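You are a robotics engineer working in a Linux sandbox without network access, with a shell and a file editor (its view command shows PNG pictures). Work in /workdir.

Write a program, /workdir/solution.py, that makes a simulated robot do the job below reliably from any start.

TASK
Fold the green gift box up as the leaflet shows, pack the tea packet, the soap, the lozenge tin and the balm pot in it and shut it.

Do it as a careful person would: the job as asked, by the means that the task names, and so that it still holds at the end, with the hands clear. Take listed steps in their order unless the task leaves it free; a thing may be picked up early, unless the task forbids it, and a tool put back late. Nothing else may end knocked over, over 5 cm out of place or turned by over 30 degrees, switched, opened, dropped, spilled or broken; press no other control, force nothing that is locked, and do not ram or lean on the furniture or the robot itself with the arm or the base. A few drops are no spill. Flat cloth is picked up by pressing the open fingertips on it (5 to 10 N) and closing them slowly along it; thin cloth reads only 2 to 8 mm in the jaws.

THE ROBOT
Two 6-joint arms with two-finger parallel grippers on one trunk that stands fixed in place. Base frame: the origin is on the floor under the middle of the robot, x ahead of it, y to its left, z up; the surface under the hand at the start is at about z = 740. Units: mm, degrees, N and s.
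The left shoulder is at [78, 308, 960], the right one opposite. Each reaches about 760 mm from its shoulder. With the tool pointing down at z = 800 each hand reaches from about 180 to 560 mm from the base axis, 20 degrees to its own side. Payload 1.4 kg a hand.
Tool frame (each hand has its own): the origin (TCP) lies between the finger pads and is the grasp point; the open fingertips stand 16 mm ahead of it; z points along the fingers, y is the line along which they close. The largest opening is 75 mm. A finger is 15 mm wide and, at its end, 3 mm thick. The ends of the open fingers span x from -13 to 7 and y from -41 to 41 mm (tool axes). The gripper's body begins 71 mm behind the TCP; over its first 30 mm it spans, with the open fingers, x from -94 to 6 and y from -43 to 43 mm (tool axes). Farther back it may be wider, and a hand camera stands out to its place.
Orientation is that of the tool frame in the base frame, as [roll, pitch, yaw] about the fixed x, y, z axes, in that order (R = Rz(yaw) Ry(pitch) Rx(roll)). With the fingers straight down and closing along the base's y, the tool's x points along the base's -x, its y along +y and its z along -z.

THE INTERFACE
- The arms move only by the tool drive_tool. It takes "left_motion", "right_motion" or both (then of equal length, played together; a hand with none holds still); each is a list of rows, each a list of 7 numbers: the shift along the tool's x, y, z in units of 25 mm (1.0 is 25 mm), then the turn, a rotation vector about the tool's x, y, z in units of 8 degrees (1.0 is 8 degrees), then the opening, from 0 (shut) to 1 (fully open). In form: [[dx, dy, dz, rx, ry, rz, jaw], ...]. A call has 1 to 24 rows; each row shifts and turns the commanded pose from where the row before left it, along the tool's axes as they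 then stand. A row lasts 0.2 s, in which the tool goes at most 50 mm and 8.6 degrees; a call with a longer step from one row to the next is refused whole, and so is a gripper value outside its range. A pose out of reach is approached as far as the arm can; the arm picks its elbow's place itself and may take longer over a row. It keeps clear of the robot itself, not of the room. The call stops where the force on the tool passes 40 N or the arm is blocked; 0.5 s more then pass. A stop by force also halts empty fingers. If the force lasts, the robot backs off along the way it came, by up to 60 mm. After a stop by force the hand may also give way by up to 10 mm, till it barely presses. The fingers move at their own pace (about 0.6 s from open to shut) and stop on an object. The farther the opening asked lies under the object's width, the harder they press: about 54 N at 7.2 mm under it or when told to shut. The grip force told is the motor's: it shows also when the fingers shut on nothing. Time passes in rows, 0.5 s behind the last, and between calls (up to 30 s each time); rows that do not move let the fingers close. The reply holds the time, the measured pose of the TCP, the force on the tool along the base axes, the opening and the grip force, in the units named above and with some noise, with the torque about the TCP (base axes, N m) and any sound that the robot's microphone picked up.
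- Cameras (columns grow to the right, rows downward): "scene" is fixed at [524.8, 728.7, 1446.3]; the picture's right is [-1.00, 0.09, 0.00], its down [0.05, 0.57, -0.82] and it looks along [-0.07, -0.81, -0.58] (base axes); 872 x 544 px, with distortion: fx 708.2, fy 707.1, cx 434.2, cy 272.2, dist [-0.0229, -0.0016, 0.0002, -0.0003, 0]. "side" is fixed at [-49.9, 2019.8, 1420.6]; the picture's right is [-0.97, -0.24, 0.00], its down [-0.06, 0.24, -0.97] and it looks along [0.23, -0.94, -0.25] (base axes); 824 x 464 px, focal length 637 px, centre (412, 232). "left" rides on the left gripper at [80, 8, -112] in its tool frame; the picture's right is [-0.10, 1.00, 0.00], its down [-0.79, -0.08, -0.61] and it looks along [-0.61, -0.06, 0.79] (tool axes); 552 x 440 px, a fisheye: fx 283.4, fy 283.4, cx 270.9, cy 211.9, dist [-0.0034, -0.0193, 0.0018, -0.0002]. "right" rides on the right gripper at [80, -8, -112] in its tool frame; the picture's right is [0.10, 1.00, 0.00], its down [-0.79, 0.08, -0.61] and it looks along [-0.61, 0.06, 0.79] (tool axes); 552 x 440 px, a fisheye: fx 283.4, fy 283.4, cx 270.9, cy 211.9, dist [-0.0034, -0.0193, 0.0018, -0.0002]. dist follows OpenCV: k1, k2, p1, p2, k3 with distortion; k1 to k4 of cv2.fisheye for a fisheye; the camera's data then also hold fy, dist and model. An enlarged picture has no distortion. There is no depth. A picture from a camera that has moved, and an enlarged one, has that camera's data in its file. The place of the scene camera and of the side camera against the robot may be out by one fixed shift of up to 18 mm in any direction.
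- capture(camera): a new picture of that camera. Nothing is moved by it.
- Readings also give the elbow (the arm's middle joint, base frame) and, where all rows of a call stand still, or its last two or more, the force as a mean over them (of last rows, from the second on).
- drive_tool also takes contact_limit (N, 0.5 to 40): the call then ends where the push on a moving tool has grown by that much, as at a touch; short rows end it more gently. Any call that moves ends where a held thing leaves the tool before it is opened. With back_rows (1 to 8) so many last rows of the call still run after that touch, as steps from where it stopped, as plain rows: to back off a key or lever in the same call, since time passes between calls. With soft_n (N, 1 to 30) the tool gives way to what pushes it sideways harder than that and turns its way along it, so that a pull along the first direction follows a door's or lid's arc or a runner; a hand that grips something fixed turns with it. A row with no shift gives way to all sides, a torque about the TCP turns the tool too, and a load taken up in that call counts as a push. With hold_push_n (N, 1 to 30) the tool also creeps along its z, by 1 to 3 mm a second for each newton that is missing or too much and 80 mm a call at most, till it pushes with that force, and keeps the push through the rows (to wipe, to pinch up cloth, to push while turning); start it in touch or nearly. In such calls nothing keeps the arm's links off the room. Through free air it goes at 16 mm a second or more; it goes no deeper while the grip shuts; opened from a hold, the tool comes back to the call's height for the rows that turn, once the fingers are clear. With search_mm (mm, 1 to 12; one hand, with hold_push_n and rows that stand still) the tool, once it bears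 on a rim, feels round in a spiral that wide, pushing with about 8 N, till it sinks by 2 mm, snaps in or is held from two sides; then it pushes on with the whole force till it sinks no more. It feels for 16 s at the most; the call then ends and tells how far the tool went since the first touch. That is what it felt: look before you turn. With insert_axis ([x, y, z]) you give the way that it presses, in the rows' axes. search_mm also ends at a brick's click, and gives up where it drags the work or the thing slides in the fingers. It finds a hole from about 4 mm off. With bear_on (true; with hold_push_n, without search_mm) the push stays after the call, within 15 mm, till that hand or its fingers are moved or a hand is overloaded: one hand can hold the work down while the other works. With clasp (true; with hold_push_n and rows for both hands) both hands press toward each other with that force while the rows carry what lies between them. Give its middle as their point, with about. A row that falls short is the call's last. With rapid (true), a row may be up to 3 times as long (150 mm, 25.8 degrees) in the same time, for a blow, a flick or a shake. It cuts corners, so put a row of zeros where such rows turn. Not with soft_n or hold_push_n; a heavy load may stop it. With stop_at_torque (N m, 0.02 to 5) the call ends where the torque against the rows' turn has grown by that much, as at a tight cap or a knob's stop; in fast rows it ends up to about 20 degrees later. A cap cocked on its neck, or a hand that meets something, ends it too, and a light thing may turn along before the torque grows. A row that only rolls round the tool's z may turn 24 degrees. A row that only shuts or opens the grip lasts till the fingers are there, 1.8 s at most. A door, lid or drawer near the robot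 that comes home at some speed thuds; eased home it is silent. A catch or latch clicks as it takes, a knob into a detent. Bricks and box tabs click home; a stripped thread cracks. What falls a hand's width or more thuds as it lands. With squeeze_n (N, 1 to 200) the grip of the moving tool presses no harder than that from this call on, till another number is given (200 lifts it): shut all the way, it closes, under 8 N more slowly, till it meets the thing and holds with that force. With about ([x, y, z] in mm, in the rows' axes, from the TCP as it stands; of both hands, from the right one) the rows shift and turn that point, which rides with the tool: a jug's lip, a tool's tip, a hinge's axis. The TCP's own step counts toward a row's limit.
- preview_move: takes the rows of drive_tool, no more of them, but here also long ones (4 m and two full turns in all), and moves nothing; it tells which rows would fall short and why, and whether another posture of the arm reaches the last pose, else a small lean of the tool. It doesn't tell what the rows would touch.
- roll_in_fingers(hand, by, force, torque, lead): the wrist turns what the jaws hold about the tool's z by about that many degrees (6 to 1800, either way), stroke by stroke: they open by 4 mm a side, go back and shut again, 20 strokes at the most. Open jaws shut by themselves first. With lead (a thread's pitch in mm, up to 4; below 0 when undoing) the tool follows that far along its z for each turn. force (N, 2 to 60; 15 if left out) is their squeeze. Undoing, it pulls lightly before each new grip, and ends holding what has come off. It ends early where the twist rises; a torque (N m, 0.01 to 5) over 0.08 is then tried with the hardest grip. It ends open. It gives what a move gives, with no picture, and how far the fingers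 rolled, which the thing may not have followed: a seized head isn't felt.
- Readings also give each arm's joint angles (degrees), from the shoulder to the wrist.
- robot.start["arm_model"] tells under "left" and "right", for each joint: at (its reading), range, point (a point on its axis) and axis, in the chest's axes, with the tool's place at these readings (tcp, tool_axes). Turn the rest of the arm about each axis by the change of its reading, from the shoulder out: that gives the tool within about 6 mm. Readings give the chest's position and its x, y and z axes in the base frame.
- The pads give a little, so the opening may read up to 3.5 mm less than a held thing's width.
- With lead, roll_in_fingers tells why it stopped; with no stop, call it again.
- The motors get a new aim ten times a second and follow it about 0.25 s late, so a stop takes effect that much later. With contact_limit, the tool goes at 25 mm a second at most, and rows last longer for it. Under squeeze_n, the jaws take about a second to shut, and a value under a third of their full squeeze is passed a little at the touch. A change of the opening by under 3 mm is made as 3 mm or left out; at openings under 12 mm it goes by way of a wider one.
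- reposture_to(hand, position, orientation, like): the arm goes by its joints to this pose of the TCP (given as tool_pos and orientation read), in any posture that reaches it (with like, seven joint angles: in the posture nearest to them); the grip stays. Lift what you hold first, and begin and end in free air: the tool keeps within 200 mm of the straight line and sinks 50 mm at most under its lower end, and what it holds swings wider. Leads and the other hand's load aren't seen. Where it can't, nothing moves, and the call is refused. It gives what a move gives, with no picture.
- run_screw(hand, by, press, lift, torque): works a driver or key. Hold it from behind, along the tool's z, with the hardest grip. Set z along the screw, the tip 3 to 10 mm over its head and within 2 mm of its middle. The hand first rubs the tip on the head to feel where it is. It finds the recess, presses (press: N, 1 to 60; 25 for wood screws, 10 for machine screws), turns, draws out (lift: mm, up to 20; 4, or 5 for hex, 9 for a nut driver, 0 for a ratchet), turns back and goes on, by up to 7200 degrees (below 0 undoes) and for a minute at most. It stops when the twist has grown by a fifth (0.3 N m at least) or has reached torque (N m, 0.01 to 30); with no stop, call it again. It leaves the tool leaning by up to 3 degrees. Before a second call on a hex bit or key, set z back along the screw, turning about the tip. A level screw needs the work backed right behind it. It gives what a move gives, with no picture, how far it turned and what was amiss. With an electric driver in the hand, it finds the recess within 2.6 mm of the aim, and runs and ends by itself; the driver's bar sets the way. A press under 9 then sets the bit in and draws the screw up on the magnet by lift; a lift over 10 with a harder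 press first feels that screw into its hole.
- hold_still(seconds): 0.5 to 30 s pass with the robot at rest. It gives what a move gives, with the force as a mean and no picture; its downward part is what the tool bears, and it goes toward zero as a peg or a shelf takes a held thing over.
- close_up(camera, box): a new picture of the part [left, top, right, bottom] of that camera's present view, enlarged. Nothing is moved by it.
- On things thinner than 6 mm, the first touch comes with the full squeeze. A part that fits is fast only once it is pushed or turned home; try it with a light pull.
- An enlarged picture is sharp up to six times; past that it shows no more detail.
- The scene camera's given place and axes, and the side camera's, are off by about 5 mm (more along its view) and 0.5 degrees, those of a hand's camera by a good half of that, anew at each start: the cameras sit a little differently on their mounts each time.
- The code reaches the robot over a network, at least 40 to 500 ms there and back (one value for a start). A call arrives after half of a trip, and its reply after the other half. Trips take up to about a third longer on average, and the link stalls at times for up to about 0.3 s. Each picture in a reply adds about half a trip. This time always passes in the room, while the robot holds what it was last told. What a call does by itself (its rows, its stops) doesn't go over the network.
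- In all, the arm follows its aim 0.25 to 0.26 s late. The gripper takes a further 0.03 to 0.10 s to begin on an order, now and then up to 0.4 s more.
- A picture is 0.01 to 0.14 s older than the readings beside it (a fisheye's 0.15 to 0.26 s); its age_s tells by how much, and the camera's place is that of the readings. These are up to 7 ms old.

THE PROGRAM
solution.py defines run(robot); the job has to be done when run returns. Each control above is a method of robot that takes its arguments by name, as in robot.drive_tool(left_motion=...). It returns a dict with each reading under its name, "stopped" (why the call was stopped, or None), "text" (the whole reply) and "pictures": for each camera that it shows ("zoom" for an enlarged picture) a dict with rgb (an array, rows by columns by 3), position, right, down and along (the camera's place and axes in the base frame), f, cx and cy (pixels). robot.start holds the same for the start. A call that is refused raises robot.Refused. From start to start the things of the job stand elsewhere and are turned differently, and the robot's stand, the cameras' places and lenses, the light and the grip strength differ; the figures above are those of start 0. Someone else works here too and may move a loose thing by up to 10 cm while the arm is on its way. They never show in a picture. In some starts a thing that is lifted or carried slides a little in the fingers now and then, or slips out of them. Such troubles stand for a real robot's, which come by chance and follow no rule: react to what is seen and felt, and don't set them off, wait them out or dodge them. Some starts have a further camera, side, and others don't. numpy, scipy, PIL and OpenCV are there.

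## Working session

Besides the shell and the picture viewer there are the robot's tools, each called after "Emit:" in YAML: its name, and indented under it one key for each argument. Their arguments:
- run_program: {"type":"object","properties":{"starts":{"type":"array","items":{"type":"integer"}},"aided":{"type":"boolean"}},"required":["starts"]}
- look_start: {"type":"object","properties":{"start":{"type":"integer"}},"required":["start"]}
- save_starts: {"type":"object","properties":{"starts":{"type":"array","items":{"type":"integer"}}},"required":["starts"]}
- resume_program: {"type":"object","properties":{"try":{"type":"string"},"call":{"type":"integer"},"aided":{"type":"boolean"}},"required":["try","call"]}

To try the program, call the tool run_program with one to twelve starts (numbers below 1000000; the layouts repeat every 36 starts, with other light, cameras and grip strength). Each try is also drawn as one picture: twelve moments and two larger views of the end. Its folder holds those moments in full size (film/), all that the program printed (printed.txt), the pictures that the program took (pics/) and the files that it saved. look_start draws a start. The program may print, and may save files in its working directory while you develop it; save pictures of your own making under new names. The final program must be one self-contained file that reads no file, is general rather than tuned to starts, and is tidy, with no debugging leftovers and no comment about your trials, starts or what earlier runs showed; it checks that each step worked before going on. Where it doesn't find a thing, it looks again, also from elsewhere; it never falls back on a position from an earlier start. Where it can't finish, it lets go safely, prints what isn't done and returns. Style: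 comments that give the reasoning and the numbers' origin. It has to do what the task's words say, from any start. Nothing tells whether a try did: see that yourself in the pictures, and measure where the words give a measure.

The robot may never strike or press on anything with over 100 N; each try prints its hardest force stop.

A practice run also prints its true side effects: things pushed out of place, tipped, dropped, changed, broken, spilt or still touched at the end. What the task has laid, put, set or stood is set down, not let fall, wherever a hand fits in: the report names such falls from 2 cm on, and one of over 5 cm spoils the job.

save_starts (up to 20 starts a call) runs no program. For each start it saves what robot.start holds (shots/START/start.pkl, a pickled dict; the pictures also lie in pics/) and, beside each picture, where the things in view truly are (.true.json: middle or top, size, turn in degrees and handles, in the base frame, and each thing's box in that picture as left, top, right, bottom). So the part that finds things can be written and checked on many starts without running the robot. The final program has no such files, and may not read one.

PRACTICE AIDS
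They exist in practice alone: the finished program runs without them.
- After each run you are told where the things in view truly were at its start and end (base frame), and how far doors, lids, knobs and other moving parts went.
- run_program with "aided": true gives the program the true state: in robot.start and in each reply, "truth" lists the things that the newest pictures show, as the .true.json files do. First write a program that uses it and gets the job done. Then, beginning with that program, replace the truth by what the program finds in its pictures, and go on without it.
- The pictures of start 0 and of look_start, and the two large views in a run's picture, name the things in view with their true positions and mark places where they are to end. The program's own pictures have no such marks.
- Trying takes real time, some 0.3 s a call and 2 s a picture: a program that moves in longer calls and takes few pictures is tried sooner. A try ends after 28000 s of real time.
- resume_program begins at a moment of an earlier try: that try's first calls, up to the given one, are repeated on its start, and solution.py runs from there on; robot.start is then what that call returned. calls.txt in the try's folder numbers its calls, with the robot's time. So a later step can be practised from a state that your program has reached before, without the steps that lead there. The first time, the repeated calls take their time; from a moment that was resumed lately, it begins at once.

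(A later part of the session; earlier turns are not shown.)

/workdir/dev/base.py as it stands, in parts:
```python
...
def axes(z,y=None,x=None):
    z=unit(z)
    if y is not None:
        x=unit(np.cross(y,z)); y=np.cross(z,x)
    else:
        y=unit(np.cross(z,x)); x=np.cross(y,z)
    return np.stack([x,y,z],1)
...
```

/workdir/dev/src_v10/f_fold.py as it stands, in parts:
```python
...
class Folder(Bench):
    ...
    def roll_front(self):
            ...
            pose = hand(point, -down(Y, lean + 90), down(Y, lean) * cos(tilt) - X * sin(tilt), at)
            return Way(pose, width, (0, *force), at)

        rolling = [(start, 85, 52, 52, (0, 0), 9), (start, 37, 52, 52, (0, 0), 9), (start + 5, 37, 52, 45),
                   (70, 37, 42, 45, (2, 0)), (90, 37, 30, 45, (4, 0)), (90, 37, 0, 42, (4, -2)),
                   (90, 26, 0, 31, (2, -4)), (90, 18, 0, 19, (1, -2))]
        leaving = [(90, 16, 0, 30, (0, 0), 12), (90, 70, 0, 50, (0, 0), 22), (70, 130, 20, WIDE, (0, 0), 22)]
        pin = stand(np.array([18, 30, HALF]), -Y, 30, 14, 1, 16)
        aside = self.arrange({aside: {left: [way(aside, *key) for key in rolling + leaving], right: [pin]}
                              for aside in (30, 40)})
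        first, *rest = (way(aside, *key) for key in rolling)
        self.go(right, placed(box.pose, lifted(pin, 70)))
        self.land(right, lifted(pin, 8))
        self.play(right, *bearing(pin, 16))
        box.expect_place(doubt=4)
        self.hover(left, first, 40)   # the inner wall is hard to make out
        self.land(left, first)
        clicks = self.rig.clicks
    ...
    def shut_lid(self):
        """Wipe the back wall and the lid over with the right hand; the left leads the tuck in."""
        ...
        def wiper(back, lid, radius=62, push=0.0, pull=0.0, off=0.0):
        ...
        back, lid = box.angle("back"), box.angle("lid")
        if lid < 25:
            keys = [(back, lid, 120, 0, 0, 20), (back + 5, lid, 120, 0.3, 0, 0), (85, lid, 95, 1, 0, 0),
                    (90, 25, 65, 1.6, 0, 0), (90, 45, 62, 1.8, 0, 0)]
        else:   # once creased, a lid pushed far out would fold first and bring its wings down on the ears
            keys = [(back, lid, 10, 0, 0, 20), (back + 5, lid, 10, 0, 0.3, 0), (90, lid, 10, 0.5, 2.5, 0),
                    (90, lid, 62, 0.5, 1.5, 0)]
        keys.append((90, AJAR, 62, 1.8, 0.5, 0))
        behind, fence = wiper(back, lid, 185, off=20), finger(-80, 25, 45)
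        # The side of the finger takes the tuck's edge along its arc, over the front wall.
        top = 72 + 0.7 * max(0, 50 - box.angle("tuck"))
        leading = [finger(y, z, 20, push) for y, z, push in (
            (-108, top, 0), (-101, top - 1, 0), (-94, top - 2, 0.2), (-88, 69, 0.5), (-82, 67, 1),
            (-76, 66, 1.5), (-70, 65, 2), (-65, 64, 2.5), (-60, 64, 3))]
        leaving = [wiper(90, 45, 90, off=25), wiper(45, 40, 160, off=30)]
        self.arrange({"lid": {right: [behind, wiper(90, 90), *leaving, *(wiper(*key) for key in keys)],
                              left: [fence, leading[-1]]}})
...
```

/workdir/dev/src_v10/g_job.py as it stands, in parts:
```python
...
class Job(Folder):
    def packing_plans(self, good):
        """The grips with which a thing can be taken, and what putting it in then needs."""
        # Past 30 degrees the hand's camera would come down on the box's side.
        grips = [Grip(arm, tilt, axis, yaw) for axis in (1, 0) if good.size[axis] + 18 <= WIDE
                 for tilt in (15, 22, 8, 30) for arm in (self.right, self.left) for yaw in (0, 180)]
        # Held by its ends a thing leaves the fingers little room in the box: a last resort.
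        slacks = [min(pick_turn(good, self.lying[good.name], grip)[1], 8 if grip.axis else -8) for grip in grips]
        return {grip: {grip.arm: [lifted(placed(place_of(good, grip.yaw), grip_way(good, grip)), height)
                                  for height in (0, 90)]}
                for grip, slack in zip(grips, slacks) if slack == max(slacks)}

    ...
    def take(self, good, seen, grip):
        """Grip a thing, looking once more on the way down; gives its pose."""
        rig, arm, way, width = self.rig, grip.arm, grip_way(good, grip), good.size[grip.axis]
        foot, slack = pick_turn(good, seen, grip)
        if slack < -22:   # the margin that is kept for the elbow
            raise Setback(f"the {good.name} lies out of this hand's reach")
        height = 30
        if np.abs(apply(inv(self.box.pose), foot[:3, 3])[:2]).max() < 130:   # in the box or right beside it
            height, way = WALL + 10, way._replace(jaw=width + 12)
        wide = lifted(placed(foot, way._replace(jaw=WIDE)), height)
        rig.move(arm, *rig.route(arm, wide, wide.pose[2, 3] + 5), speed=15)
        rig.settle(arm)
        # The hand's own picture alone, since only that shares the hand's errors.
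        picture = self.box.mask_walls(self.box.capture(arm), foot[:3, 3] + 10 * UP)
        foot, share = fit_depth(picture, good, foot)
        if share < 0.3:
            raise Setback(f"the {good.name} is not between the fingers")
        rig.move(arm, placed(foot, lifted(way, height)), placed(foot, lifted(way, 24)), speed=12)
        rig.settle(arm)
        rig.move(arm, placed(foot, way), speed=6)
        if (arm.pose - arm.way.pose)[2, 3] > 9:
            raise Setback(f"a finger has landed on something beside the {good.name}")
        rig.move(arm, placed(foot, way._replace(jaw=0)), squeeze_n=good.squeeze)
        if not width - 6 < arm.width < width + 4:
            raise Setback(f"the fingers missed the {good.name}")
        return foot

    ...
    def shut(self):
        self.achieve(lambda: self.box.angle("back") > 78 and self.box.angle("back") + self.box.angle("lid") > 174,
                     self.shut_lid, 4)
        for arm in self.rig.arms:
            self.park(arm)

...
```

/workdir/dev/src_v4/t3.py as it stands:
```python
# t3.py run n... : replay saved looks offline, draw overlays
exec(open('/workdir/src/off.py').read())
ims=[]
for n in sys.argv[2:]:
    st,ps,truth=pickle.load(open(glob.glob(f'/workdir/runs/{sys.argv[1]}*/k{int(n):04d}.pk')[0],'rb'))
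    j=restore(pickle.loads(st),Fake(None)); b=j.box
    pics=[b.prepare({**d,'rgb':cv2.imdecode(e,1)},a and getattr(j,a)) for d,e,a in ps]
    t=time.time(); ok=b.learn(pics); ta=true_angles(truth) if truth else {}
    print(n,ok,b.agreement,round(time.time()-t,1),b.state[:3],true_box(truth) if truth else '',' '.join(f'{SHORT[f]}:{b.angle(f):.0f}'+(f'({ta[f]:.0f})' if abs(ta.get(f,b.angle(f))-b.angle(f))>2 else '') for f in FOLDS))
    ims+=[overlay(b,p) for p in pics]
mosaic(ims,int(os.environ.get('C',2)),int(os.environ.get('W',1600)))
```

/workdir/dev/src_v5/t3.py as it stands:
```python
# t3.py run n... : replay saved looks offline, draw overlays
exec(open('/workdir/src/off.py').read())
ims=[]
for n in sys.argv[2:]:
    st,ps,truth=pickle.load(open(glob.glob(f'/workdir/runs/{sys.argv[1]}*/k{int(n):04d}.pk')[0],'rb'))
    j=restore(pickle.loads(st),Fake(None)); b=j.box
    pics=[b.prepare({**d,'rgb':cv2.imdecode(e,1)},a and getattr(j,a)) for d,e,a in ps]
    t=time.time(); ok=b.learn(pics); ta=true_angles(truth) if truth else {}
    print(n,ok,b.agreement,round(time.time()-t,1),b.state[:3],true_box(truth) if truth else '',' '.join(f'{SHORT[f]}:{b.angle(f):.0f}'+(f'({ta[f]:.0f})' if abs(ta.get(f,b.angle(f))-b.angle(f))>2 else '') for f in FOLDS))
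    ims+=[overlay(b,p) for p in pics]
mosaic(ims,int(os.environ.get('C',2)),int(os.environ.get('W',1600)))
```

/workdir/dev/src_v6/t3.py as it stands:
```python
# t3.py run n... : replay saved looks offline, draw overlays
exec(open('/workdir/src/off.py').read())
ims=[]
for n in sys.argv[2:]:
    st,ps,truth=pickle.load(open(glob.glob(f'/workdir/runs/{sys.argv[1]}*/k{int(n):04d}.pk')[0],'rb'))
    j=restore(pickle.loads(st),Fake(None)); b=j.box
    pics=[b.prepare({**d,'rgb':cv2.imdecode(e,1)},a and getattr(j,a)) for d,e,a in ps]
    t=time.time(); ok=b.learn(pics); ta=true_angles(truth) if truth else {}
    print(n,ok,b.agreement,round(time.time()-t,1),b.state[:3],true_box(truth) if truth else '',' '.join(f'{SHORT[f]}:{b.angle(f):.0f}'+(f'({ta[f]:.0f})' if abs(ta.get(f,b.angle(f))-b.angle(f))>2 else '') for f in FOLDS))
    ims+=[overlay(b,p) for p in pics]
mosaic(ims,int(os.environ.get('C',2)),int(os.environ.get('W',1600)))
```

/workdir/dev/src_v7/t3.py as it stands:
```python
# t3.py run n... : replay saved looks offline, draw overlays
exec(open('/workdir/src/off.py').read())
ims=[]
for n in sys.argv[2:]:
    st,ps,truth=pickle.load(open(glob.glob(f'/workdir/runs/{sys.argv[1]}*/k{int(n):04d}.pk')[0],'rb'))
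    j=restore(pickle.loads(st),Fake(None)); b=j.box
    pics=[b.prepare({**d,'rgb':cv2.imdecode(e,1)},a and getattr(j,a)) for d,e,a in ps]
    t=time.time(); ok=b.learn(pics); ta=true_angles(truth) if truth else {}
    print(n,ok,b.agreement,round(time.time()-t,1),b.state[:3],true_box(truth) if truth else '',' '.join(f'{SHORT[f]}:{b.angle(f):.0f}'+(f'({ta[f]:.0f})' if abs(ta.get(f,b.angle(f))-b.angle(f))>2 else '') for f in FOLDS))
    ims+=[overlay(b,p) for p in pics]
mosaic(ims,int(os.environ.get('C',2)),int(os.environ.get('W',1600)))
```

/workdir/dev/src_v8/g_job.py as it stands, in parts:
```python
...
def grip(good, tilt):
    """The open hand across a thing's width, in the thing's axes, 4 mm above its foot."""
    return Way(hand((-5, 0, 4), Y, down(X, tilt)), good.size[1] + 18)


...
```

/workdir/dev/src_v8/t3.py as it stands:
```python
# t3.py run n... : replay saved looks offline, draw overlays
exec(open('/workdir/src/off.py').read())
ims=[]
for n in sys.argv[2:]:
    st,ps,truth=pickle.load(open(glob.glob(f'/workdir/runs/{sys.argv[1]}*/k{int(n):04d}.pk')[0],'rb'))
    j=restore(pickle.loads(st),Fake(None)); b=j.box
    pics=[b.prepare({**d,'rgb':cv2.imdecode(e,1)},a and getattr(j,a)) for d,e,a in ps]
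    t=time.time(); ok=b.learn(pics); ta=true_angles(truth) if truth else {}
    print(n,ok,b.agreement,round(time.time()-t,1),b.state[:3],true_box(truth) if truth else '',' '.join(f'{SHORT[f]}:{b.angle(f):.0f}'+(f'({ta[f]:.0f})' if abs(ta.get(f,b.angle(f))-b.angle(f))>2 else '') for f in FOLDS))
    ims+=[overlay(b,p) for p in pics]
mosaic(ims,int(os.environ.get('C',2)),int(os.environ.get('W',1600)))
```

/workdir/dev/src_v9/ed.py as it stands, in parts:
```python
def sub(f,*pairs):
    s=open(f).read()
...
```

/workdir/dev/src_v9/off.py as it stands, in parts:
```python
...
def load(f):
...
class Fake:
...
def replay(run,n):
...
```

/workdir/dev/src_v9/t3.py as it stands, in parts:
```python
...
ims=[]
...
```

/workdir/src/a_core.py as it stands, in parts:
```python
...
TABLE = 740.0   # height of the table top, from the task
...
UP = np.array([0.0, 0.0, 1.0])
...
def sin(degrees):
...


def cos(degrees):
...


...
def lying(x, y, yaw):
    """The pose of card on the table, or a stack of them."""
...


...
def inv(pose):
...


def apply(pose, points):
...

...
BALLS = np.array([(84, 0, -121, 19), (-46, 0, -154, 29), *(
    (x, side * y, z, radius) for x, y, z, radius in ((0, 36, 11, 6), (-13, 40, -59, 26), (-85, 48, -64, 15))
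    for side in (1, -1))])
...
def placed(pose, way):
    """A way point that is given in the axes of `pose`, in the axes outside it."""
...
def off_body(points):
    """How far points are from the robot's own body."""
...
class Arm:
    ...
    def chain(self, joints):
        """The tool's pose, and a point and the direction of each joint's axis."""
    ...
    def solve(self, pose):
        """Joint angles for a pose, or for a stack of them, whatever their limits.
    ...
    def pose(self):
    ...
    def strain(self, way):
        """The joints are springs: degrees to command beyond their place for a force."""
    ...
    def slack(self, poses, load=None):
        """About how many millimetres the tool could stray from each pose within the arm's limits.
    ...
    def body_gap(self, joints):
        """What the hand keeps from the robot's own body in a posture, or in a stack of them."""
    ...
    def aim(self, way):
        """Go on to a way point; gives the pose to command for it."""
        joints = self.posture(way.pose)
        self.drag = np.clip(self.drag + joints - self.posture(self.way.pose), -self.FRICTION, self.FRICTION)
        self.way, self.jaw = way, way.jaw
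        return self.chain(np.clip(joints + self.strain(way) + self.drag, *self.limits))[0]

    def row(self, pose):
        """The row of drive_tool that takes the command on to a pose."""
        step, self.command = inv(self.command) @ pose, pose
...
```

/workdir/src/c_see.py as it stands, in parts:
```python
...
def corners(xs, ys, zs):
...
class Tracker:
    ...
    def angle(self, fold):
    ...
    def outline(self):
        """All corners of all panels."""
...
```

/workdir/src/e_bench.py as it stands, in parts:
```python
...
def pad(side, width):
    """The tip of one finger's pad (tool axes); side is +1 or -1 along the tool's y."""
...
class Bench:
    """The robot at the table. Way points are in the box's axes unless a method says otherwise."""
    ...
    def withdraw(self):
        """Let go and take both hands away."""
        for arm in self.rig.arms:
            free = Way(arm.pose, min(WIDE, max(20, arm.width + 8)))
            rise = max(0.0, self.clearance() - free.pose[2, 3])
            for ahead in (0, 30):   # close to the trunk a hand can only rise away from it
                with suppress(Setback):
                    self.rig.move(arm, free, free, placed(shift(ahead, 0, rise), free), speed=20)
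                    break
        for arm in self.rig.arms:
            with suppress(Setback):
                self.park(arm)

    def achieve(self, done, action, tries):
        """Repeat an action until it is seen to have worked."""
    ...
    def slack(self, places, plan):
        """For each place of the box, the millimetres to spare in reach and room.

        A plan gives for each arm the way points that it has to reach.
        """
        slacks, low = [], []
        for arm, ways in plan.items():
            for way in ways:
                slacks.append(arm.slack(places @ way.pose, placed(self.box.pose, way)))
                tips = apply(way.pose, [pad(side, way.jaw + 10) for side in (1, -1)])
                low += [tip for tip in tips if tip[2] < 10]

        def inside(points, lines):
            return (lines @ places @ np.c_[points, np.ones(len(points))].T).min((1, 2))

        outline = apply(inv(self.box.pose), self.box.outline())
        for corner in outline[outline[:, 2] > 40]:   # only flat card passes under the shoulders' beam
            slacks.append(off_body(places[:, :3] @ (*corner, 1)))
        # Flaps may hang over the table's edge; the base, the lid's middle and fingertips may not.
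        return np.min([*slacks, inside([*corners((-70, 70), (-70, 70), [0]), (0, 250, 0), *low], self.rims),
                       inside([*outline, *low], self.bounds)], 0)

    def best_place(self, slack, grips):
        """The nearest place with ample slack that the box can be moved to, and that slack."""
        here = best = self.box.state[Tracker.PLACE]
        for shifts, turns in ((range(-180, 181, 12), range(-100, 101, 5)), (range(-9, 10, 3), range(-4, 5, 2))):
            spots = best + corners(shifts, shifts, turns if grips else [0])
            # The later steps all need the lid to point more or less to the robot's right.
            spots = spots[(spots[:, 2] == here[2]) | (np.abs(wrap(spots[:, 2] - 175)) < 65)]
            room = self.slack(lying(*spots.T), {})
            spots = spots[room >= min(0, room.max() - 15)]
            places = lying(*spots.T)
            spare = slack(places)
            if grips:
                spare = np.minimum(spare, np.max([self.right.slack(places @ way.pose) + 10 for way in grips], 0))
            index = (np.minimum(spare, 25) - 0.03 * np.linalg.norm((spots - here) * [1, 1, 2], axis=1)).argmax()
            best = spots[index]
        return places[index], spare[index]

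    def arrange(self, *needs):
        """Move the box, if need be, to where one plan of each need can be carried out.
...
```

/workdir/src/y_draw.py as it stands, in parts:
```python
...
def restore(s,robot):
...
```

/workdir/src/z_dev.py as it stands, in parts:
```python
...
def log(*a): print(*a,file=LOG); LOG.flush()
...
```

```bash
cd /workdir/src; cp -r ../src ../dev/src_v11; for s in 56 68 92; do echo == $s; ./l2 085.$s | grep -E "NOTE|!!|FAILED|ERR|TROUBLE|pack" | grep -v click | cut -c1-150; done; echo == 104; ./l2 085.104 | cut -c1-170 | tail -45
```

```text
== 56
8  NOTE right hand row 12 (row 12: the arm would meet the robot's body; short by 7.0 mm and 8.0 degrees) J 10 -17 144 42 86 -12
18  look tea packet 380 [0.68, 0.71, 0.3, 0.44, 0.28, 0.49, 0.16, 0.16, 0.11] [-9.5 -0.9] 1
389  NOTE stopped in row 1 (right hand):  at 40 N J 29 27 136 -22 78 54
380 pinch fro !! stopped in row 1 (right hand): the force on t
419  NOTE right hand row 1 (row 1: the arm would meet the robot's body; short by 6.0 mm and 1.0 degrees) J 34 23 142 -15 103 83
396 pinch fro !! a hand fell short of its way
425  look rs  408/456 297 -145 134  ERR inn:-11 
427  look r  98/104 297 -145 134  ERR inn:-12 
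438  look rs  439/481 350 -107 167  ERR inn:-12 
447  look l  104/110 352 -109 168  ERR inn:-12 
520  look r  126/154 350 -103 167  ERR lbe:-5 
529  look rs  246/266 352 -103 167  ERR lbe:-5 
531  look r  83/88 352 -103 167  ERR lbe:-5 
645  look tea packet 30 [0.64, 0.65, 0.36] [-10.8   3.2] -0
665  look tea packet 30 [0.64, 0.73, 0.3, 0.64, 0.72, 0.3] [-5.8  0.6] 1
642 pack tea packet | 365 -179 178
665 pack soap | 365 -178 178
686 pack lozenge tin !! a finger has landed on something beside the l
704 pack lozenge tin | 365 -178 178
736 pack balm pot | 365 -178 178
789  look ls  473/521 355 -170 178  ERR lid:7 tuc:-50 lw:-16 
800  look l FAILED 0/0 355 -170 178  ERR bac:-12 lid:7 lbe:-5 lw:-16 PLACE [ 362.8 -229.6  179. ] 
802  look ls  372/396 355 -228 179  ERR bac:-10 lid:6 lbe:-6 lw:-15 
789 shut_lid !! the box is not as it was seen before
809  look rs  331/405 349 -240 177  ERR bac:-5 tuc:-46 lbe:-8 
== 68
8  NOTE right hand row 10 (row 10: the arm would meet the robot's body; short by 9.0 mm and 6.0 degrees) J 44 -7 137 39 82 -5
18  look tea packet 380 [0.6, 0.63, 0.4, 0.16, 0.2, 0.16, 0.24, 0.22, 0.4] [ 7.5 -1. ] 1
100  look rs  350/367 314 -172 109  ERR 
257  NOTE right hand row 8 (row 8: the arm would meet the robot's body; short by 5.0 mm and 1.0 degrees) J 34 27 136 -15 98 73
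249 pinch inn !! a hand fell short of its way
429  look ls  580/636 377 -93 153  ERR top:-28 inn:37 
432  look r  85/119 377 -93 153  ERR top:-28 inn:36 
442  look rs  393/456 310 -127 149  ERR top:-28 inn:38 
444  look r  100/148 310 -127 149  ERR top:-27 inn:37 
451  look rs  401/483 310 -127 149  ERR top:-25 inn:36 lfe:-6 
491  look rs  309/397 323 -16 212  ERR lbe:-5 
493  look r  129/155 323 -16 212  ERR lbe:-5 
625  look tea packet 30 [0.57, 0.55, 0.36] [8.  6.4] -1
649  look tea packet 30 [0.6, 0.83, 0.37] [4.3 1.7] 0
621 pack tea packet | 355 -25 222
653  look soap 30 [0.53, 0.46, 0.38] [ 8.5 14.5] 0 ERR
649 pack soap | 355 -25 222
675  look lozenge tin 30 [0.25, 0.27, 0.48] [29.5  4.9] -1 ERR
672 pack lozenge tin | 355 -25 222
697 pack lozenge tin !! a finger has landed on something beside the l
712 pack lozenge tin !! a finger has landed on something beside the l
735 pack lozenge tin | 364 -28 223
743 pack balm pot | 364 -28 223
775  NOTE the right forearm leant on something, up to 28 N stopped in row 19 (right hand): the arm was blocked (forearm on something outside); the com
765 shut_lid !! stopped in row 19 (right hand): the arm was b
783  NOTE the right forearm leant on something, up to 23 N stopped in row 12 (right hand): the arm was blocked; the commanded pose is now the measured
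782 shut_lid !! stopped in row 12 (right hand): the arm was b
791  NOTE the right forearm leant on something, up to 7 N
792  NOTE the right forearm leant on something, up to 7 N
793  NOTE the right forearm leant on something, up to 5 N
823  look ls  411/504 350 -47 200  ERR tuc:-38 lw:-22 
== 92
8  NOTE right hand row 12 (row 12: the arm would meet the robot's body; short by 7.0 mm and 8.0 degrees) J 10 -18 144 43 86 -13
18  look tea packet 380 [0.78, 0.79, 0.67, 0.66, 0.4, 0.67, 0.15, 0.15, 0.16] [-8.6 -2.2] 1
435  look rs  330/350 349 -177 168  ERR inn:-11 
437  look r  112/120 349 -177 168  ERR inn:-11 
441  NOTE right hand row 11 (row 11: the arm would meet the robot's body; short by 3.0 mm and 3.0 degrees) J 20 27 142 -26 71 46
435 pinch fro !! a hand fell short of its way
448  look rs  414/514 348 -179 168  ERR fro:-14 
450  look r  124/155 348 -179 168  ERR fro:-14 inn:12 
484  look rs  299/321 348 -114 170  ERR top:11 inn:-13 
492  look l  98/103 350 -118 171  ERR top:11 inn:-13 
508  NOTE left hand row 4 (row 4: the arm would meet the robot's body; short by 11.0 mm and 2.0 degrees) J 54 41 100 14 109 40
484 roll_front !! a hand fell short of its way
537  NOTE left hand row 4 (row 4: the arm would meet the robot's body; short by 10.0 mm and 2.0 degrees) J 55 41 100 13 109 40
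515 roll_front !! a hand fell short of its way
544  look rs  439/526 355 -116 171  ERR rfe:-6 lfe:-8 
546  look r  100/114 355 -116 171  ERR rfe:-6 lfe:-8 
554  look rs  383/423 344 -105 169  ERR rfe:-7 lfe:-9 
559  look l  136/152 343 -112 169  ERR rfe:-5 
575  NOTE left hand row 4 (row 4: the arm would meet the robot's body; short by 24.0 mm and 4.0 degrees) J 55 38 103 13 110 38
544 roll_front !! a hand fell short of its way
582  look rs  437/511 348 -107 169  ERR rfe:-6 lfe:-8 
603  NOTE left hand row 4 (row 4: the arm would meet the robot's body; short by 21.0 mm and 4.0 degrees) J 55 40 102 13 109 38
582 roll_front !! a hand fell short of its way
610  look rs  424/499 352 -108 169  ERR rfe:-6 
633  NOTE left hand row 4 (row 4: the arm would meet the robot's body; short by 9.0 mm and 2.0 degrees) J 54 41 102 12 108 39
610 roll_front !! a hand fell short of its way
640  look rs  421/492 355 -109 170  ERR rfe:-6 
683  look ls  438/500 359 -110 170  ERR top:-25 inn:34 rfe:-5 
686  look r  69/89 359 -110 170  ERR top:-24 inn:33 rfe:-5 
695  look rs  353/396 345 -112 168  ERR top:-23 inn:36 
697  look r  99/124 345 -112 168  ERR top:-22 inn:35 
708  look rs  324/359 344 -112 168  ERR top:-20 inn:33 
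870  look tea packet 30 [0.61, 0.62, 0.37] [-5.5  3.1] -0
889  look tea packet 30 [0.56, 0.76, 0.3] [-5.3 -0.1] 1
867 pack tea packet | 319 -488 137
889 pack soap | 319 -488 137
913 pack lozenge tin | 319 -488 137
936 pack balm pot | 319 -489 137
967  look rs  197/227 233 -300 163  ERR bac:18 
969  look r  88/96 233 -300 163  ERR bac:18 
978  look rs  212/263 355 -185 178  ERR bac:11 
988  look l  142/148 355 -186 178  ERR bac:5 lid:-7 rw:6 
957 shut_lid !! the box is not as it was seen before
1028  look ls  368/415 355 -177 178  ERR tuc:-17 lw:-12 
== 104
605  look r  128/170 295 -11 213  
614  look rs  421/466 359 -19 218  
603 carry 357,-19,217 | 353 -22 218
616  look r  104/136 359 -19 218  
627  look rs  368/408 360 -19 217  
603 crease_back | 354 -22 218 bac:32
631  look tea packet 30 [0.51, 0.35, 0.44] [8.6 4.3] -1
640  look l  151/179 360 -19 217  
647  look l  173/186 360 -20 218  
649  look tea packet 30 [0.69, 0.88, 0.46] [5.8 1. ] -0
627 pack tea packet | 354 -22 218
653  look soap 30 [0.54, 0.48, 0.51] [7.8 2.7] -1
665  look l  142/185 361 -19 218  
671  look l  163/173 362 -19 218  
673  look soap 30 [0.64, 0.77, 0.4] [10.6  4.9] -1
649 pack soap | 354 -22 218
676  look lozenge tin 30 [0.35, 0.36, 0.62] [15.5 15.1] 0 ERR
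673 pack lozenge tin !! the lozenge tin lies out of this hand's reach
683  look rs  479/540 360 -19 218  
687  look lozenge tin 380 [0.77, 0.52, 0.5, 0.17, 0.15, 0.23, 0.08, 0.08, 0.07] [6.9 1.6] 0
690  look lozenge tin 30 [0.45, 0.31, 0.46] [17.9  7.2] 1 ERR
683 pack lozenge tin !! the lozenge tin lies out of this hand's reach
697  look rs  478/534 360 -19 218  
701  look lozenge tin 380 [0.76, 0.54, 0.51, 0.17, 0.15, 0.21, 0.08, 0.08, 0.08] [6.9 1.1] -2
704  look lozenge tin 30 [0.34, 0.33, 0.44] [15.5 -4.4] -89 ERR
697 pack lozenge tin !! the lozenge tin lies out of this hand's reach
711  look rs  476/538 360 -19 218  
715  look lozenge tin 380 [0.74, 0.57, 0.5, 0.14, 0.12, 0.19, 0.08, 0.08, 0.07] [6.9 2. ] 1
718  look lozenge tin 30 [0.58, 0.35, 0.38] [16.6  8.6] 0 ERR
711 pack lozenge tin !! the lozenge tin lies out of this hand's reach
725  look rs  475/531 360 -19 218  
729  look lozenge tin 380 [0.75, 0.56, 0.49, 0.16, 0.14, 0.22, 0.08, 0.08, 0.08] [6.7 1.8] 1
732  look lozenge tin 30 [0.3, 0.32, 0.29] [ 32.5 -17. ] 89 ERR
725 pack lozenge tin !! the lozenge tin lies out of this hand's reach
739  look rs  466/533 360 -19 218  
743  look lozenge tin 380 [0.72, 0.56, 0.5, 0.17, 0.15, 0.22, 0.08, 0.08, 0.08] [6.6 1.6] 0
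746  look lozenge tin 30 [0.54, 0.35, 0.38] [18.2  8.7] 0 ERR
739 pack lozenge tin !! the lozenge tin lies out of this hand's reach
753  look rs  472/532 360 -19 218  
757  look lozenge tin 380 [0.74, 0.56, 0.5, 0.18, 0.16, 0.23, 0.08, 0.08, 0.07] [6.9 1.6] 0
760  look lozenge tin 30 [0.58, 0.36, 0.41] [16.4  9.1] 1 ERR
753 pack lozenge tin !! the lozenge tin lies out of this hand's reach
767  look rs  477/537 360 -19 218  
TROUBLE it did not come right in 7 tries
end 767 1321.5 real 1975
```

```bash
cd /workdir/src
./l2 085.56 755 810 | cut -c1-190; grep -E "^(789|809) " ../runs/085_start56/log.txt | grep look | sed 's/.*#//'; ./l2 085.68 764 800 | cut -c1-120; grep -h -B3 -A1 "blocked" ../runs/081_start{87,96}/log.txt | grep -v " look" | cut -c1-150; python3 t3.py 085_start56 789 809 | cut -c1-400; cp /tmp/a.png /tmp/b.png
```

```text
== 085_start56
755  look balm pot 30 [0.79, 0.55, 0.38] [-7.1  0.3] 0
764  look l  151/165 357 -177 179  
789  look ls  473/521 355 -170 178  ERR lid:7 tuc:-50 lw:-16 
755 shut_lid | 363 -171 178 lid:95 tuc:85
800  look l FAILED 0/0 355 -170 178  ERR bac:-12 lid:7 lbe:-5 lw:-16 PLACE [ 362.8 -229.6  179. ] 
802  look ls  372/396 355 -228 179  ERR bac:-10 lid:6 lbe:-6 lw:-15 
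789 shut_lid !! the box is not as it was seen before
809  look rs  331/405 349 -240 177  ERR bac:-5 tuc:-46 lbe:-8 
end 810 1329.5 real 2018
 fro:88 top:84 inn:96 bac:75 lid:102 tuc:35 rs:89 rfe:90 rbe:91 rw:98 ls:89 lfe:90 lbe:85 lw:80
 fro:88 top:84 inn:96 bac:83 lid:96 tuc:38 rs:89 rfe:90 rbe:91 rw:98 ls:89 lfe:90 lbe:82 lw:81

== 085_start68
765  look balm pot 30 [0.58, 0.52, 0.35] [8.8 4.1] 0
767  look r  123/130 369 -24 222  
774  look rs  373/460 351 -52 200  
765 carry 347,-52,199 | 346 -54 200
775  NOTE the right forearm leant on something, up to 28 N stopped in row 19 (right hand): the arm was blocked (forearm 
765 shut_lid !! stopped in row 19 (right hand): the arm was b
782  look rs  434/551 351 -52 200  
783  NOTE the right forearm leant on something, up to 23 N stopped in row 12 (right hand): the arm was blocked; the comm
782 shut_lid !! stopped in row 12 (right hand): the arm was b
790  look rs  438/550 351 -52 200  
791  NOTE the right forearm leant on something, up to 7 N
792  NOTE the right forearm leant on something, up to 7 N
793  NOTE the right forearm leant on something, up to 5 N
798  look l  99/112 351 -53 200  
790 shut_lid | 344 -48 200 inn:93 lid:94 tuc:86
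end 824 1239.2 real 1952
430 flatten rw | 548 -200 143 rw:97
453  NOTE stopped in row 11 (right hand): the arm was blocked (hand on something outside); the commanded pose is now the measured one
443 pinch lw !! stopped in row 11 (right hand): the arm was b
--
79 pinch ls | 446 -237 201 ls:12
114  NOTE stopped in row 10 (right hand): the arm was blocked; the commanded pose is now the measured one
103 pinch ls !! stopped in row 10 (right hand): the arm was b
789 True (470, 533) 1.5 [ 355.4 -169.7  178. ] [ 363.  -170.8  177.9] fro:88 top:84(86) inn:96(93) bac:75 lid:102(95) tuc:35(85) rs:89 rfe:90 rbe:91 rw:98 ls:89 lfe:90 lbe:85 lw:80(96)
809 True (309, 386) 0.5 [ 348.7 -240.3  177.5] [ 356.  -241.6  177. ] fro:88 top:84(86) inn:96(93) bac:83(88) lid:97(95) tuc:34(85) rs:89 rfe:90 rbe:91 rw:98 ls:89 lfe:90 lbe:82(89) lw:82
```

View /tmp/b.png

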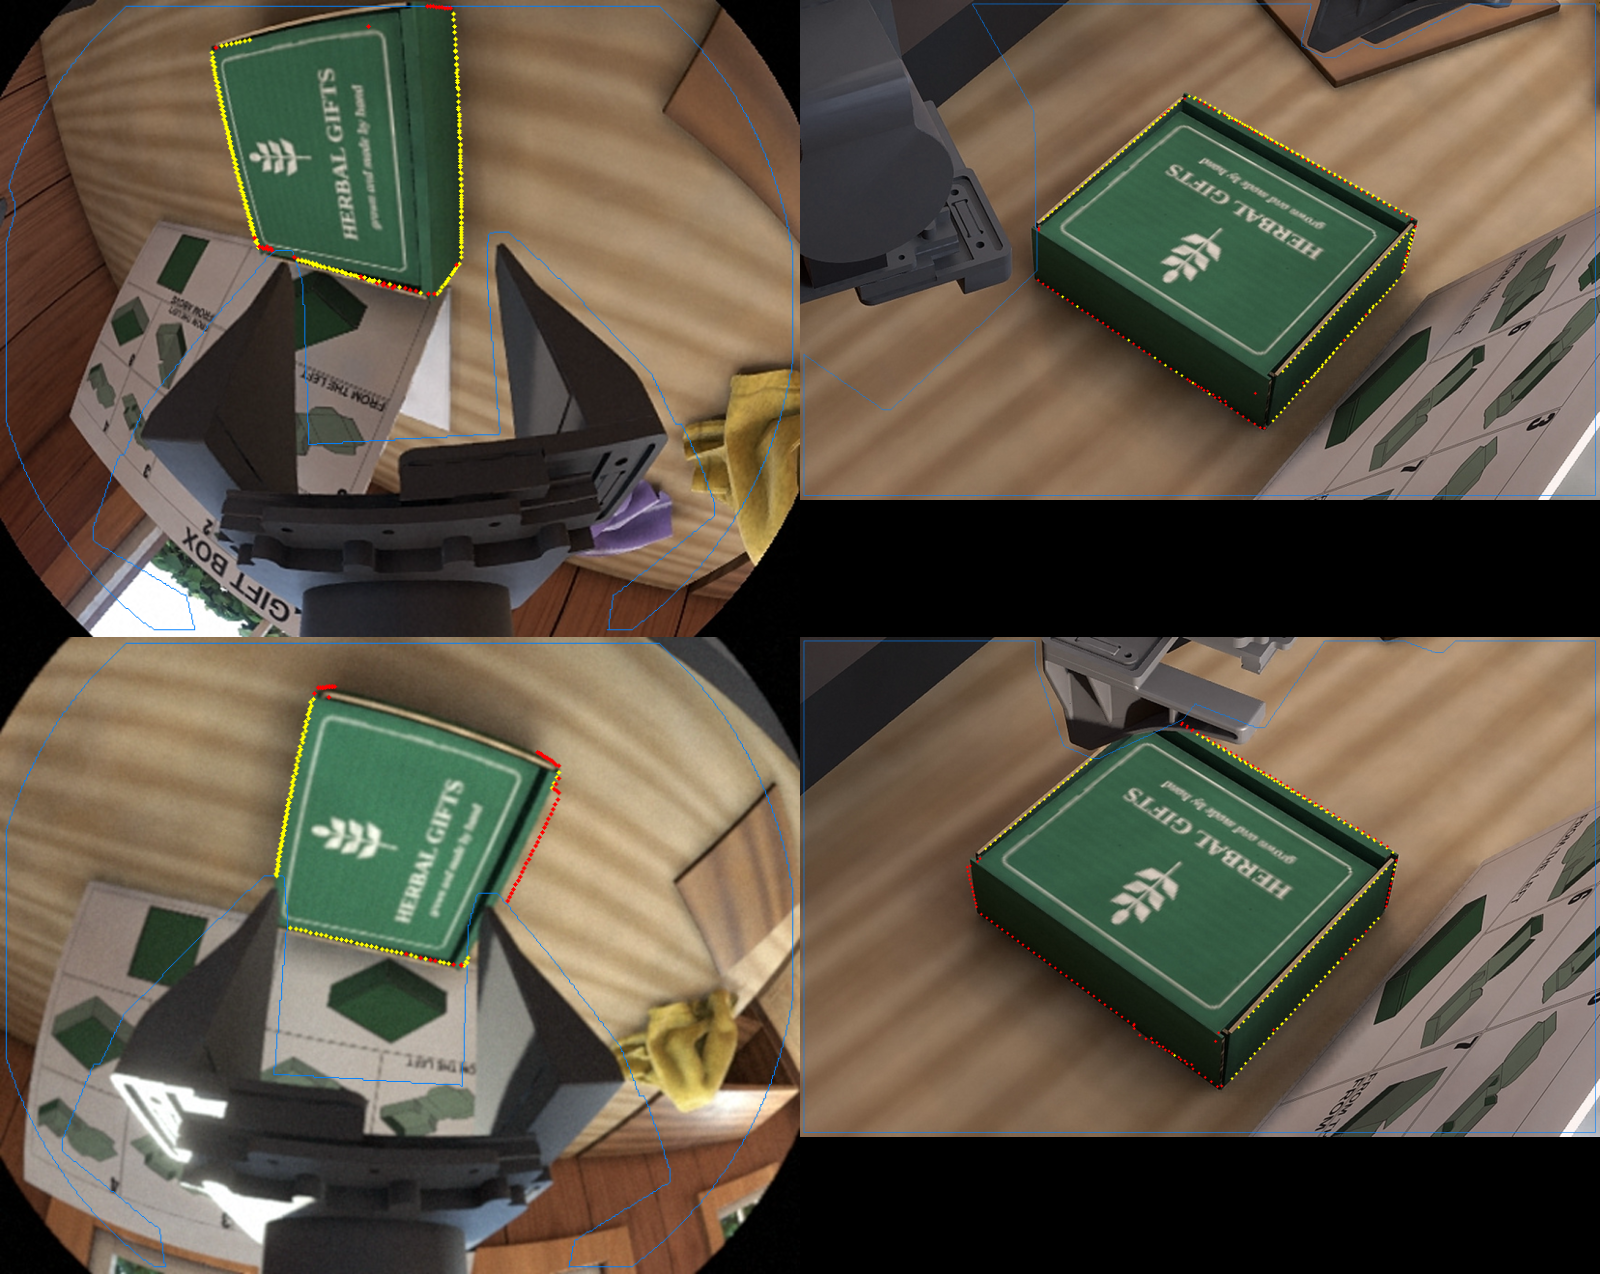

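```bash
cd /workdir/src; python3 - <<'E'
from off import *
for run,n,ck in (('085_start68',775,765),('081_start87',453,443),('081_start96',114,103)):
    j=restore(pickle.load(open(f'/workdir/runs/{run}/ck_{ck}.pk','rb')),Fake(None)); a=j.right; L=j.bounds[0]
    print(run,L,[l.strip()[-40:] for l in open(f'/workdir/runs/{run}/log.txt') if l.startswith(f'{n}  NOTE')])
    for f in sorted(glob.glob(f'/workdir/runs/{run}/k*.pk'))[::-1]:
        t=[t for t in pickle.load(open(f,'rb'))[2] if t['name']=='leaflet']
        if t: print({k:v for k,v in t[0].items() if k in('centre','size','yaw','tilt')},L@(*t[0]['centre'],1)); break
j,*_=replay('085.68',782); a=j.right; L=j.bounds[0]
class Stop(Exception): pass
def arr(self,need):
    for w in need['lid'][a]:
        P=j.box.pose@w.pose; pts=a.chain(a.solve(P))[1][3:5]; b=np.vstack([apply(P,BALLS[:2,:3]),pts])
        print([(round(L@(*p,1)),round(p[2]-740)) for p in b])
    raise Stop
Bench.arrange=arr
with suppress(Stop): j.shut_lid()
E
./l2 081.87 440 460 | cut -c1-130;  ./l2 081.96 100 122 | cut -c1-130; sed -n '103,115p' ../runs/081_start96/calls.txt | tr '\n' ';'; echo; sed -n '443,454p' ../runs/081_start87/calls.txt | tr '\n' ';'
```

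```text
085_start68 [ -0.5   0.8   0.  519.5] ['e commanded pose is now the measured one']
{'centre': [477.0, -427.0, 873.0], 'size': [420.0, 193.0, 265.0], 'yaw': -148.0, 'tilt': 0} -95.40922010956012
081_start87 [ -1.   -0.1   0.  679.9] ['e commanded pose is now the measured one']
081_start96 [ -1.    0.2   0.  756.2] ['e commanded pose is now the measured one']
[(-56, 130), (-141, 185), (-167, 262), (-179, 179)]
[(247, 128), (202, 210), (204, 285), (198, 238)]
[(195, 161), (110, 216), (116, 289), (90, 239)]
[(73, 221), (-12, 275), (-17, 356), (-45, 283)]
[(7, 107), (-78, 162), (-94, 241), (-114, 162)]
[(16, 127), (-69, 181), (-83, 261), (-105, 182)]
[(137, 173), (52, 227), (55, 306), (25, 244)]
[(177, 138), (92, 193), (98, 268), (69, 214)]
[(193, 124), (108, 178), (114, 252), (88, 202)]
[(211, 125), (135, 189), (141, 263), (119, 215)]

== 081_start87
443  look rs  224/296 550 -195 144  
445  look r  115/145 550 -195 144  
453  NOTE stopped in row 11 (right hand): the arm was blocked (hand on something outside); the commanded pose is now the measured 
443 pinch lw !! stopped in row 11 (right hand): the arm was b
460  look rs  337/449 551 -192 142  
460 pinch lw | 548 -195 142 lw:51
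end 699 1188.4 real 2131

== 081_start96
103  look rs  385/392 436 -242 201  
105  look r  147/153 436 -242 201  
114  NOTE stopped in row 10 (right hand): the arm was blocked; the commanded pose is now the measured one
103 pinch ls !! stopped in row 10 (right hand): the arm was b
121  look rs  540/591 419 -250 204  
121 pinch ls | 429 -246 204
end 734 1253.8 real 2239
103 176.5 s close_up;104 178.5 s drive_tool;105 178.8 s capture;106 180.2 s drive_tool;107 181.2 s drive_tool;108 182.1 s drive_tool;109 183.5 s drive_tool;110 184.5 s drive_tool;111 185.5 s drive_tool;112 188.1 s drive_tool;113 189.5 s drive_tool;114 193.0 s drive_tool;115 194.4 s drive_tool;
443 773.2 s close_up;444 776.0 s drive_tool;445 776.2 s capture;446 777.5 s drive_tool;447 778.4 s drive_tool;448 779.4 s drive_tool;449 780.8 s drive_tool;450 781.8 s drive_tool;451 784.2 s drive_tool;452 785.6 s drive_tool;453 789.1 s drive_tool;454 790.5 s drive_tool;
```

```bash
cd /workdir/src; python3 - <<'E'
from ed import sub
sub('a_core.py',
('''        self.way, self.jaw = way, way.jaw
        return self.chain(np.clip(joints + self.strain(way) + self.drag, *self.limits))[0]
''','''        self.way, self.jaw = way, way.jaw
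        # The robot keeps even the command off its body, so close to that a push has to be weaker.
        commands = np.clip(joints + self.drag + np.outer(np.linspace(1, 0.6, 9), self.strain(way)), *self.limits)
        return self.chain(commands[(self.body_gap(commands) > 5).argmax()])[0]
'''))
sub('e_bench.py',
(('''        slacks, low = [], []
''','''    def best_place'''),'''        def inside(points, planes):
            return (planes @ places @ np.c_[points, np.ones(len(points))].T).min((1, 2))

        slacks, low = [self.headroom(places)], []
        # The leaflet, an A3 sheet 265 mm high, leans back by 27 degrees.
        leaflet = self.bounds[:1] * cos(27) + np.r_[UP, -TABLE] * sin(27)
        for arm, ways in plan.items():
            for way in ways:
                slacks += [arm.slack(places @ way.pose, placed(self.box.pose, way)),
                           inside(apply(way.pose, BALLS[:, :3]), leaflet) - 10,
                           inside(apply(way.pose, [arm.cross]), leaflet) - 70]   # a motor stands out that far
                tips = apply(way.pose, [pad(side, way.jaw + 10) for side in (1, -1)])
                low += [tip for tip in tips if tip[2] < 10]
        # Flaps may hang over the table's edge; the base, the lid's middle and fingertips may not.
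        return np.min([*slacks, inside([*corners((-70, 70), (-70, 70), [0]), (0, 250, 0), *low], self.rims),
                       inside([*self.shape(), *low], self.bounds)], 0)

    def shape(self):
        """The corners of all panels, in the box's axes."""
        return apply(inv(self.box.pose), self.box.outline())

    def headroom(self, places):
        """The slack between raised flaps and the shoulders' beam, under which only flat card passes."""
        raised = [(*corner, 1) for corner in self.shape() if corner[2] > 40]
        return off_body(np.reshape(raised, (-1, 4)) @ places[:, :3].mT).min(1, initial=np.inf) - 10

'''),
('''                spare = np.minimum(spare, np.max([self.right.slack(places @ way.pose) + 10 for way in grips], 0))
''','''                holds = np.max([self.right.slack(places @ way.pose) for way in grips], 0)
                spare = np.min([spare, holds + 10, self.headroom(lying(*(spots + here).T / 2)) + 10], 0)
'''))
sub('f_fold.py',
('''        aside = self.arrange({aside: {left: [way(aside, *key) for key in rolling + leaving], right: [pin]}
''','''        stroke = (90, 18, -8, 12, (0, -22), 5)
        aside = self.arrange({aside: {left: [way(aside, *key) for key in (*rolling, stroke, *leaving)], right: [pin]}
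'''),
("wiper(back, lid, 185, off=20), finger","wiper(min(back, 50), min(lid, 50), 185, off=20), finger"))
sub('g_job.py',
("8 if grip.axis else -8)","8 if grip.axis else 0)"),
('''        if slack < -22:   # the margin that is kept for the elbow
''','''        if slack < -15:   # the elbow's margin is used up
            self.lying[good.name] = seen
'''),
(('''        self.achieve(lambda: self.box.angle("back") > 78''','''        for arm in self.rig.arms:
            self.park'''),'''        # Let go, the lid only stays level where the tuck holds it.
        self.achieve(lambda: self.box.angle("back") + self.box.angle("lid") > 174, self.shut_lid, 4)
'''))
E
python3 -c "import numpy; print(numpy.__version__)"; sed -n 1,32p d_goods.py | cut -c1-150; python3 t21.py 085.56 085.92 085.68 085.104 081.86 081.87 081.90 081.96 | cut -c1-1100
```

```text
2.3.5
# --------------------------------------------------------------------------
# The goods and the table
# --------------------------------------------------------------------------

BOARD = TABLE + 8   # top of the board on which the goods lie
LEVELS = (BOARD, TABLE + 1, TABLE + 21)   # on it, on the table or the card, on one another
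# Size, less rounded edges; range of hues; least depth of colour in dim and in bright light; the
# brightness past which that colour can't be told from sunlit wood; place in the box; grip.
# The places leave 16 mm for a finger before and behind each thing, and keep the lid's flaps free.
Good = namedtuple("Good", "name size hues depths bleached place squeeze")
GOODS = [Good("tea packet", (66, 46, 20), (56, 105), (0.25, 0.13), 195, (28, 30), 10),
         Good("soap", (60, 42, 20), (-100, -20), (0.06, 0.01), 230, (-36, -25), 15),
         Good("lozenge tin", (56.5, 37, 17.5), (-15, 13), (0.2, 0.02), 225, (35, -28), 15),
         Good("balm pot", (44.5, 44.5, 18.5), (-170, -100), (0.08, 0.02), 205, (-42, 32), 15)]


def likeness(picture, good):
    """How much each pixel is of this thing's colour: 0 to 1, and a half where bleached."""
    # Sun and glare wash a colour out, but hardly change its hue.
    rgb = cv2.GaussianBlur(picture.rgb, (0, 0), 0.7)
    tint = np.moveaxis(-np.diff(rgb), 2, 0) / (rgb.sum(2) + 15)   # red less green, green less blue
    hue, least = heading(*tint), np.interp(rgb.max(2), (80, 250), good.depths)
    like = (np.clip(0.5 + np.minimum(hue - good.hues[0], good.hues[1] - hue) / 10, 0, 1)
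            * np.clip(0.5 + (np.hypot(*tint) - least) / np.minimum(least, 0.07), 0, 1))
    return np.float32(np.maximum(like, np.clip(0.25 + (rgb[..., 1] - good.bleached) / 60, 0, 0.5)))


def good_outline(good):
    """Points round the foot of a thing, and their outward normals."""
    length, width, _ = good.size
    if length == width:
        normals = np.array([(cos(angle), sin(angle), 0) for angle in range(0, 360, 15)])
085.56 [(0, -111), (90, 803), (177, 471), (-90, 36)] rs:6>(350,-161,169) ear:16>(338,-218,169) ear:26>(305,-293,176) ear:17>(320,-482,169) roll:4>(281,-308,164)>(341,-158,154)>(338,-185,157) lw:19>(329,-350,162) rw:-2>(368,-275,177) f:10>(359,-254,177) t:23>(335,-74,172)l8.1 s:24l15.1 l:24l8.1 b:24r15.1 shut:16>(332,-92,185) 6s
085.92 [(0, -112), (90, 802), (177, 470), (-90, 35)] rs:3>(347,-172,169) ear:15>(335,-211,171) ear:26>(296,-286,178) ear:13>(317,-475,170) ear:25>(299,-451,162) inn:12>(323,-391,167) roll:5>(332,-217,160)>(341,-148,159) lw:19>(329,-331,166) rw:-3>(371,-274,176) f:9>(359,-271,176) t:23>(302,-85,191)l8.1 s:24l15.1 l:22l15.1 b:24r15.1 5s
085.68 [(-49, -124), (41, 459), (122, 519), (-139, 363)] f:26>(341,-174,110) ear:22>(338,-153,137) ear:18>(308,-33,212) ear:16>(335,-15,214) inn:10>(317,-141,143) top:25>(341,-162,115) roll:12>(368,-93,153) tab:26>(317,-168,135) lw:20>(434,-99,133) rw:22>(320,-21,213) tip:15>(359,-18,221) t:16l15.1 s:16l22.1 l:16l30.0 b:16r30.1 shut:2>(332,-9,178) 3s
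085.104 [(-51, -111), (39, 451), (123, 524), (-141, 371)] f:26>(339,-177,110) ear:22>(336,-159,137) ear:19>(309,-30,213) ear:17>(333,-15,211) inn:19>(315,-138,138) fro:25>(354,-111,135) roll:13>(363,-96,153) tab:25>(312,-147,142) lw:25>(315,-18,212) tip:15>(357,-18,218) t:17l15.1 s:17l22.1 l:17l30.0 b:17l22.1 shut:4>(330,-9,178) 3s
081.86 [(3, -295), (93, 858), (-164, 635), (-87, -38)] ear:25>(415,-256,179) roll:25>(436,-157,184) rw:24>(424,-160,194) t:36>(409,-136,182)r15.1 s:36r30.1 l:25l30.1 b:36r22.1 8s
081.87 [(3, -269), (93, 816), (-172, 680), (-87, -5)] rs:26>(443,-260,164) ear:25>(410,-266,172) roll:26>(443,-143,180) t:52r15.1 s:58r30.1 l:20l30.1 b:57r22.1 shut:26>(422,-125,183) 4s
081.90 [(-8, -260), (82, 796), (-178, 589), (-98, 9)] rs:25>(393,-264,170) roll:21>(411,-198,179) t:38>(399,-171,170)r15.1 s:45r22.1 l:25l30.1 b:45r15.1 shut:25>(384,-162,180) 6s
081.96 [(3, -305), (93, 868), (169, 756), (-87, -45)] rs:15>(468,-228,201) ear:25>(444,-246,204) ear:25>(420,-237,189) roll:26>(444,-162,184) rw:26>(582,-162,141) tip:25>(555,-180,159) t:18>(402,-117,182)r15.1 s:18l30.1 l:18l15.1 b:18r30.1 6s
```

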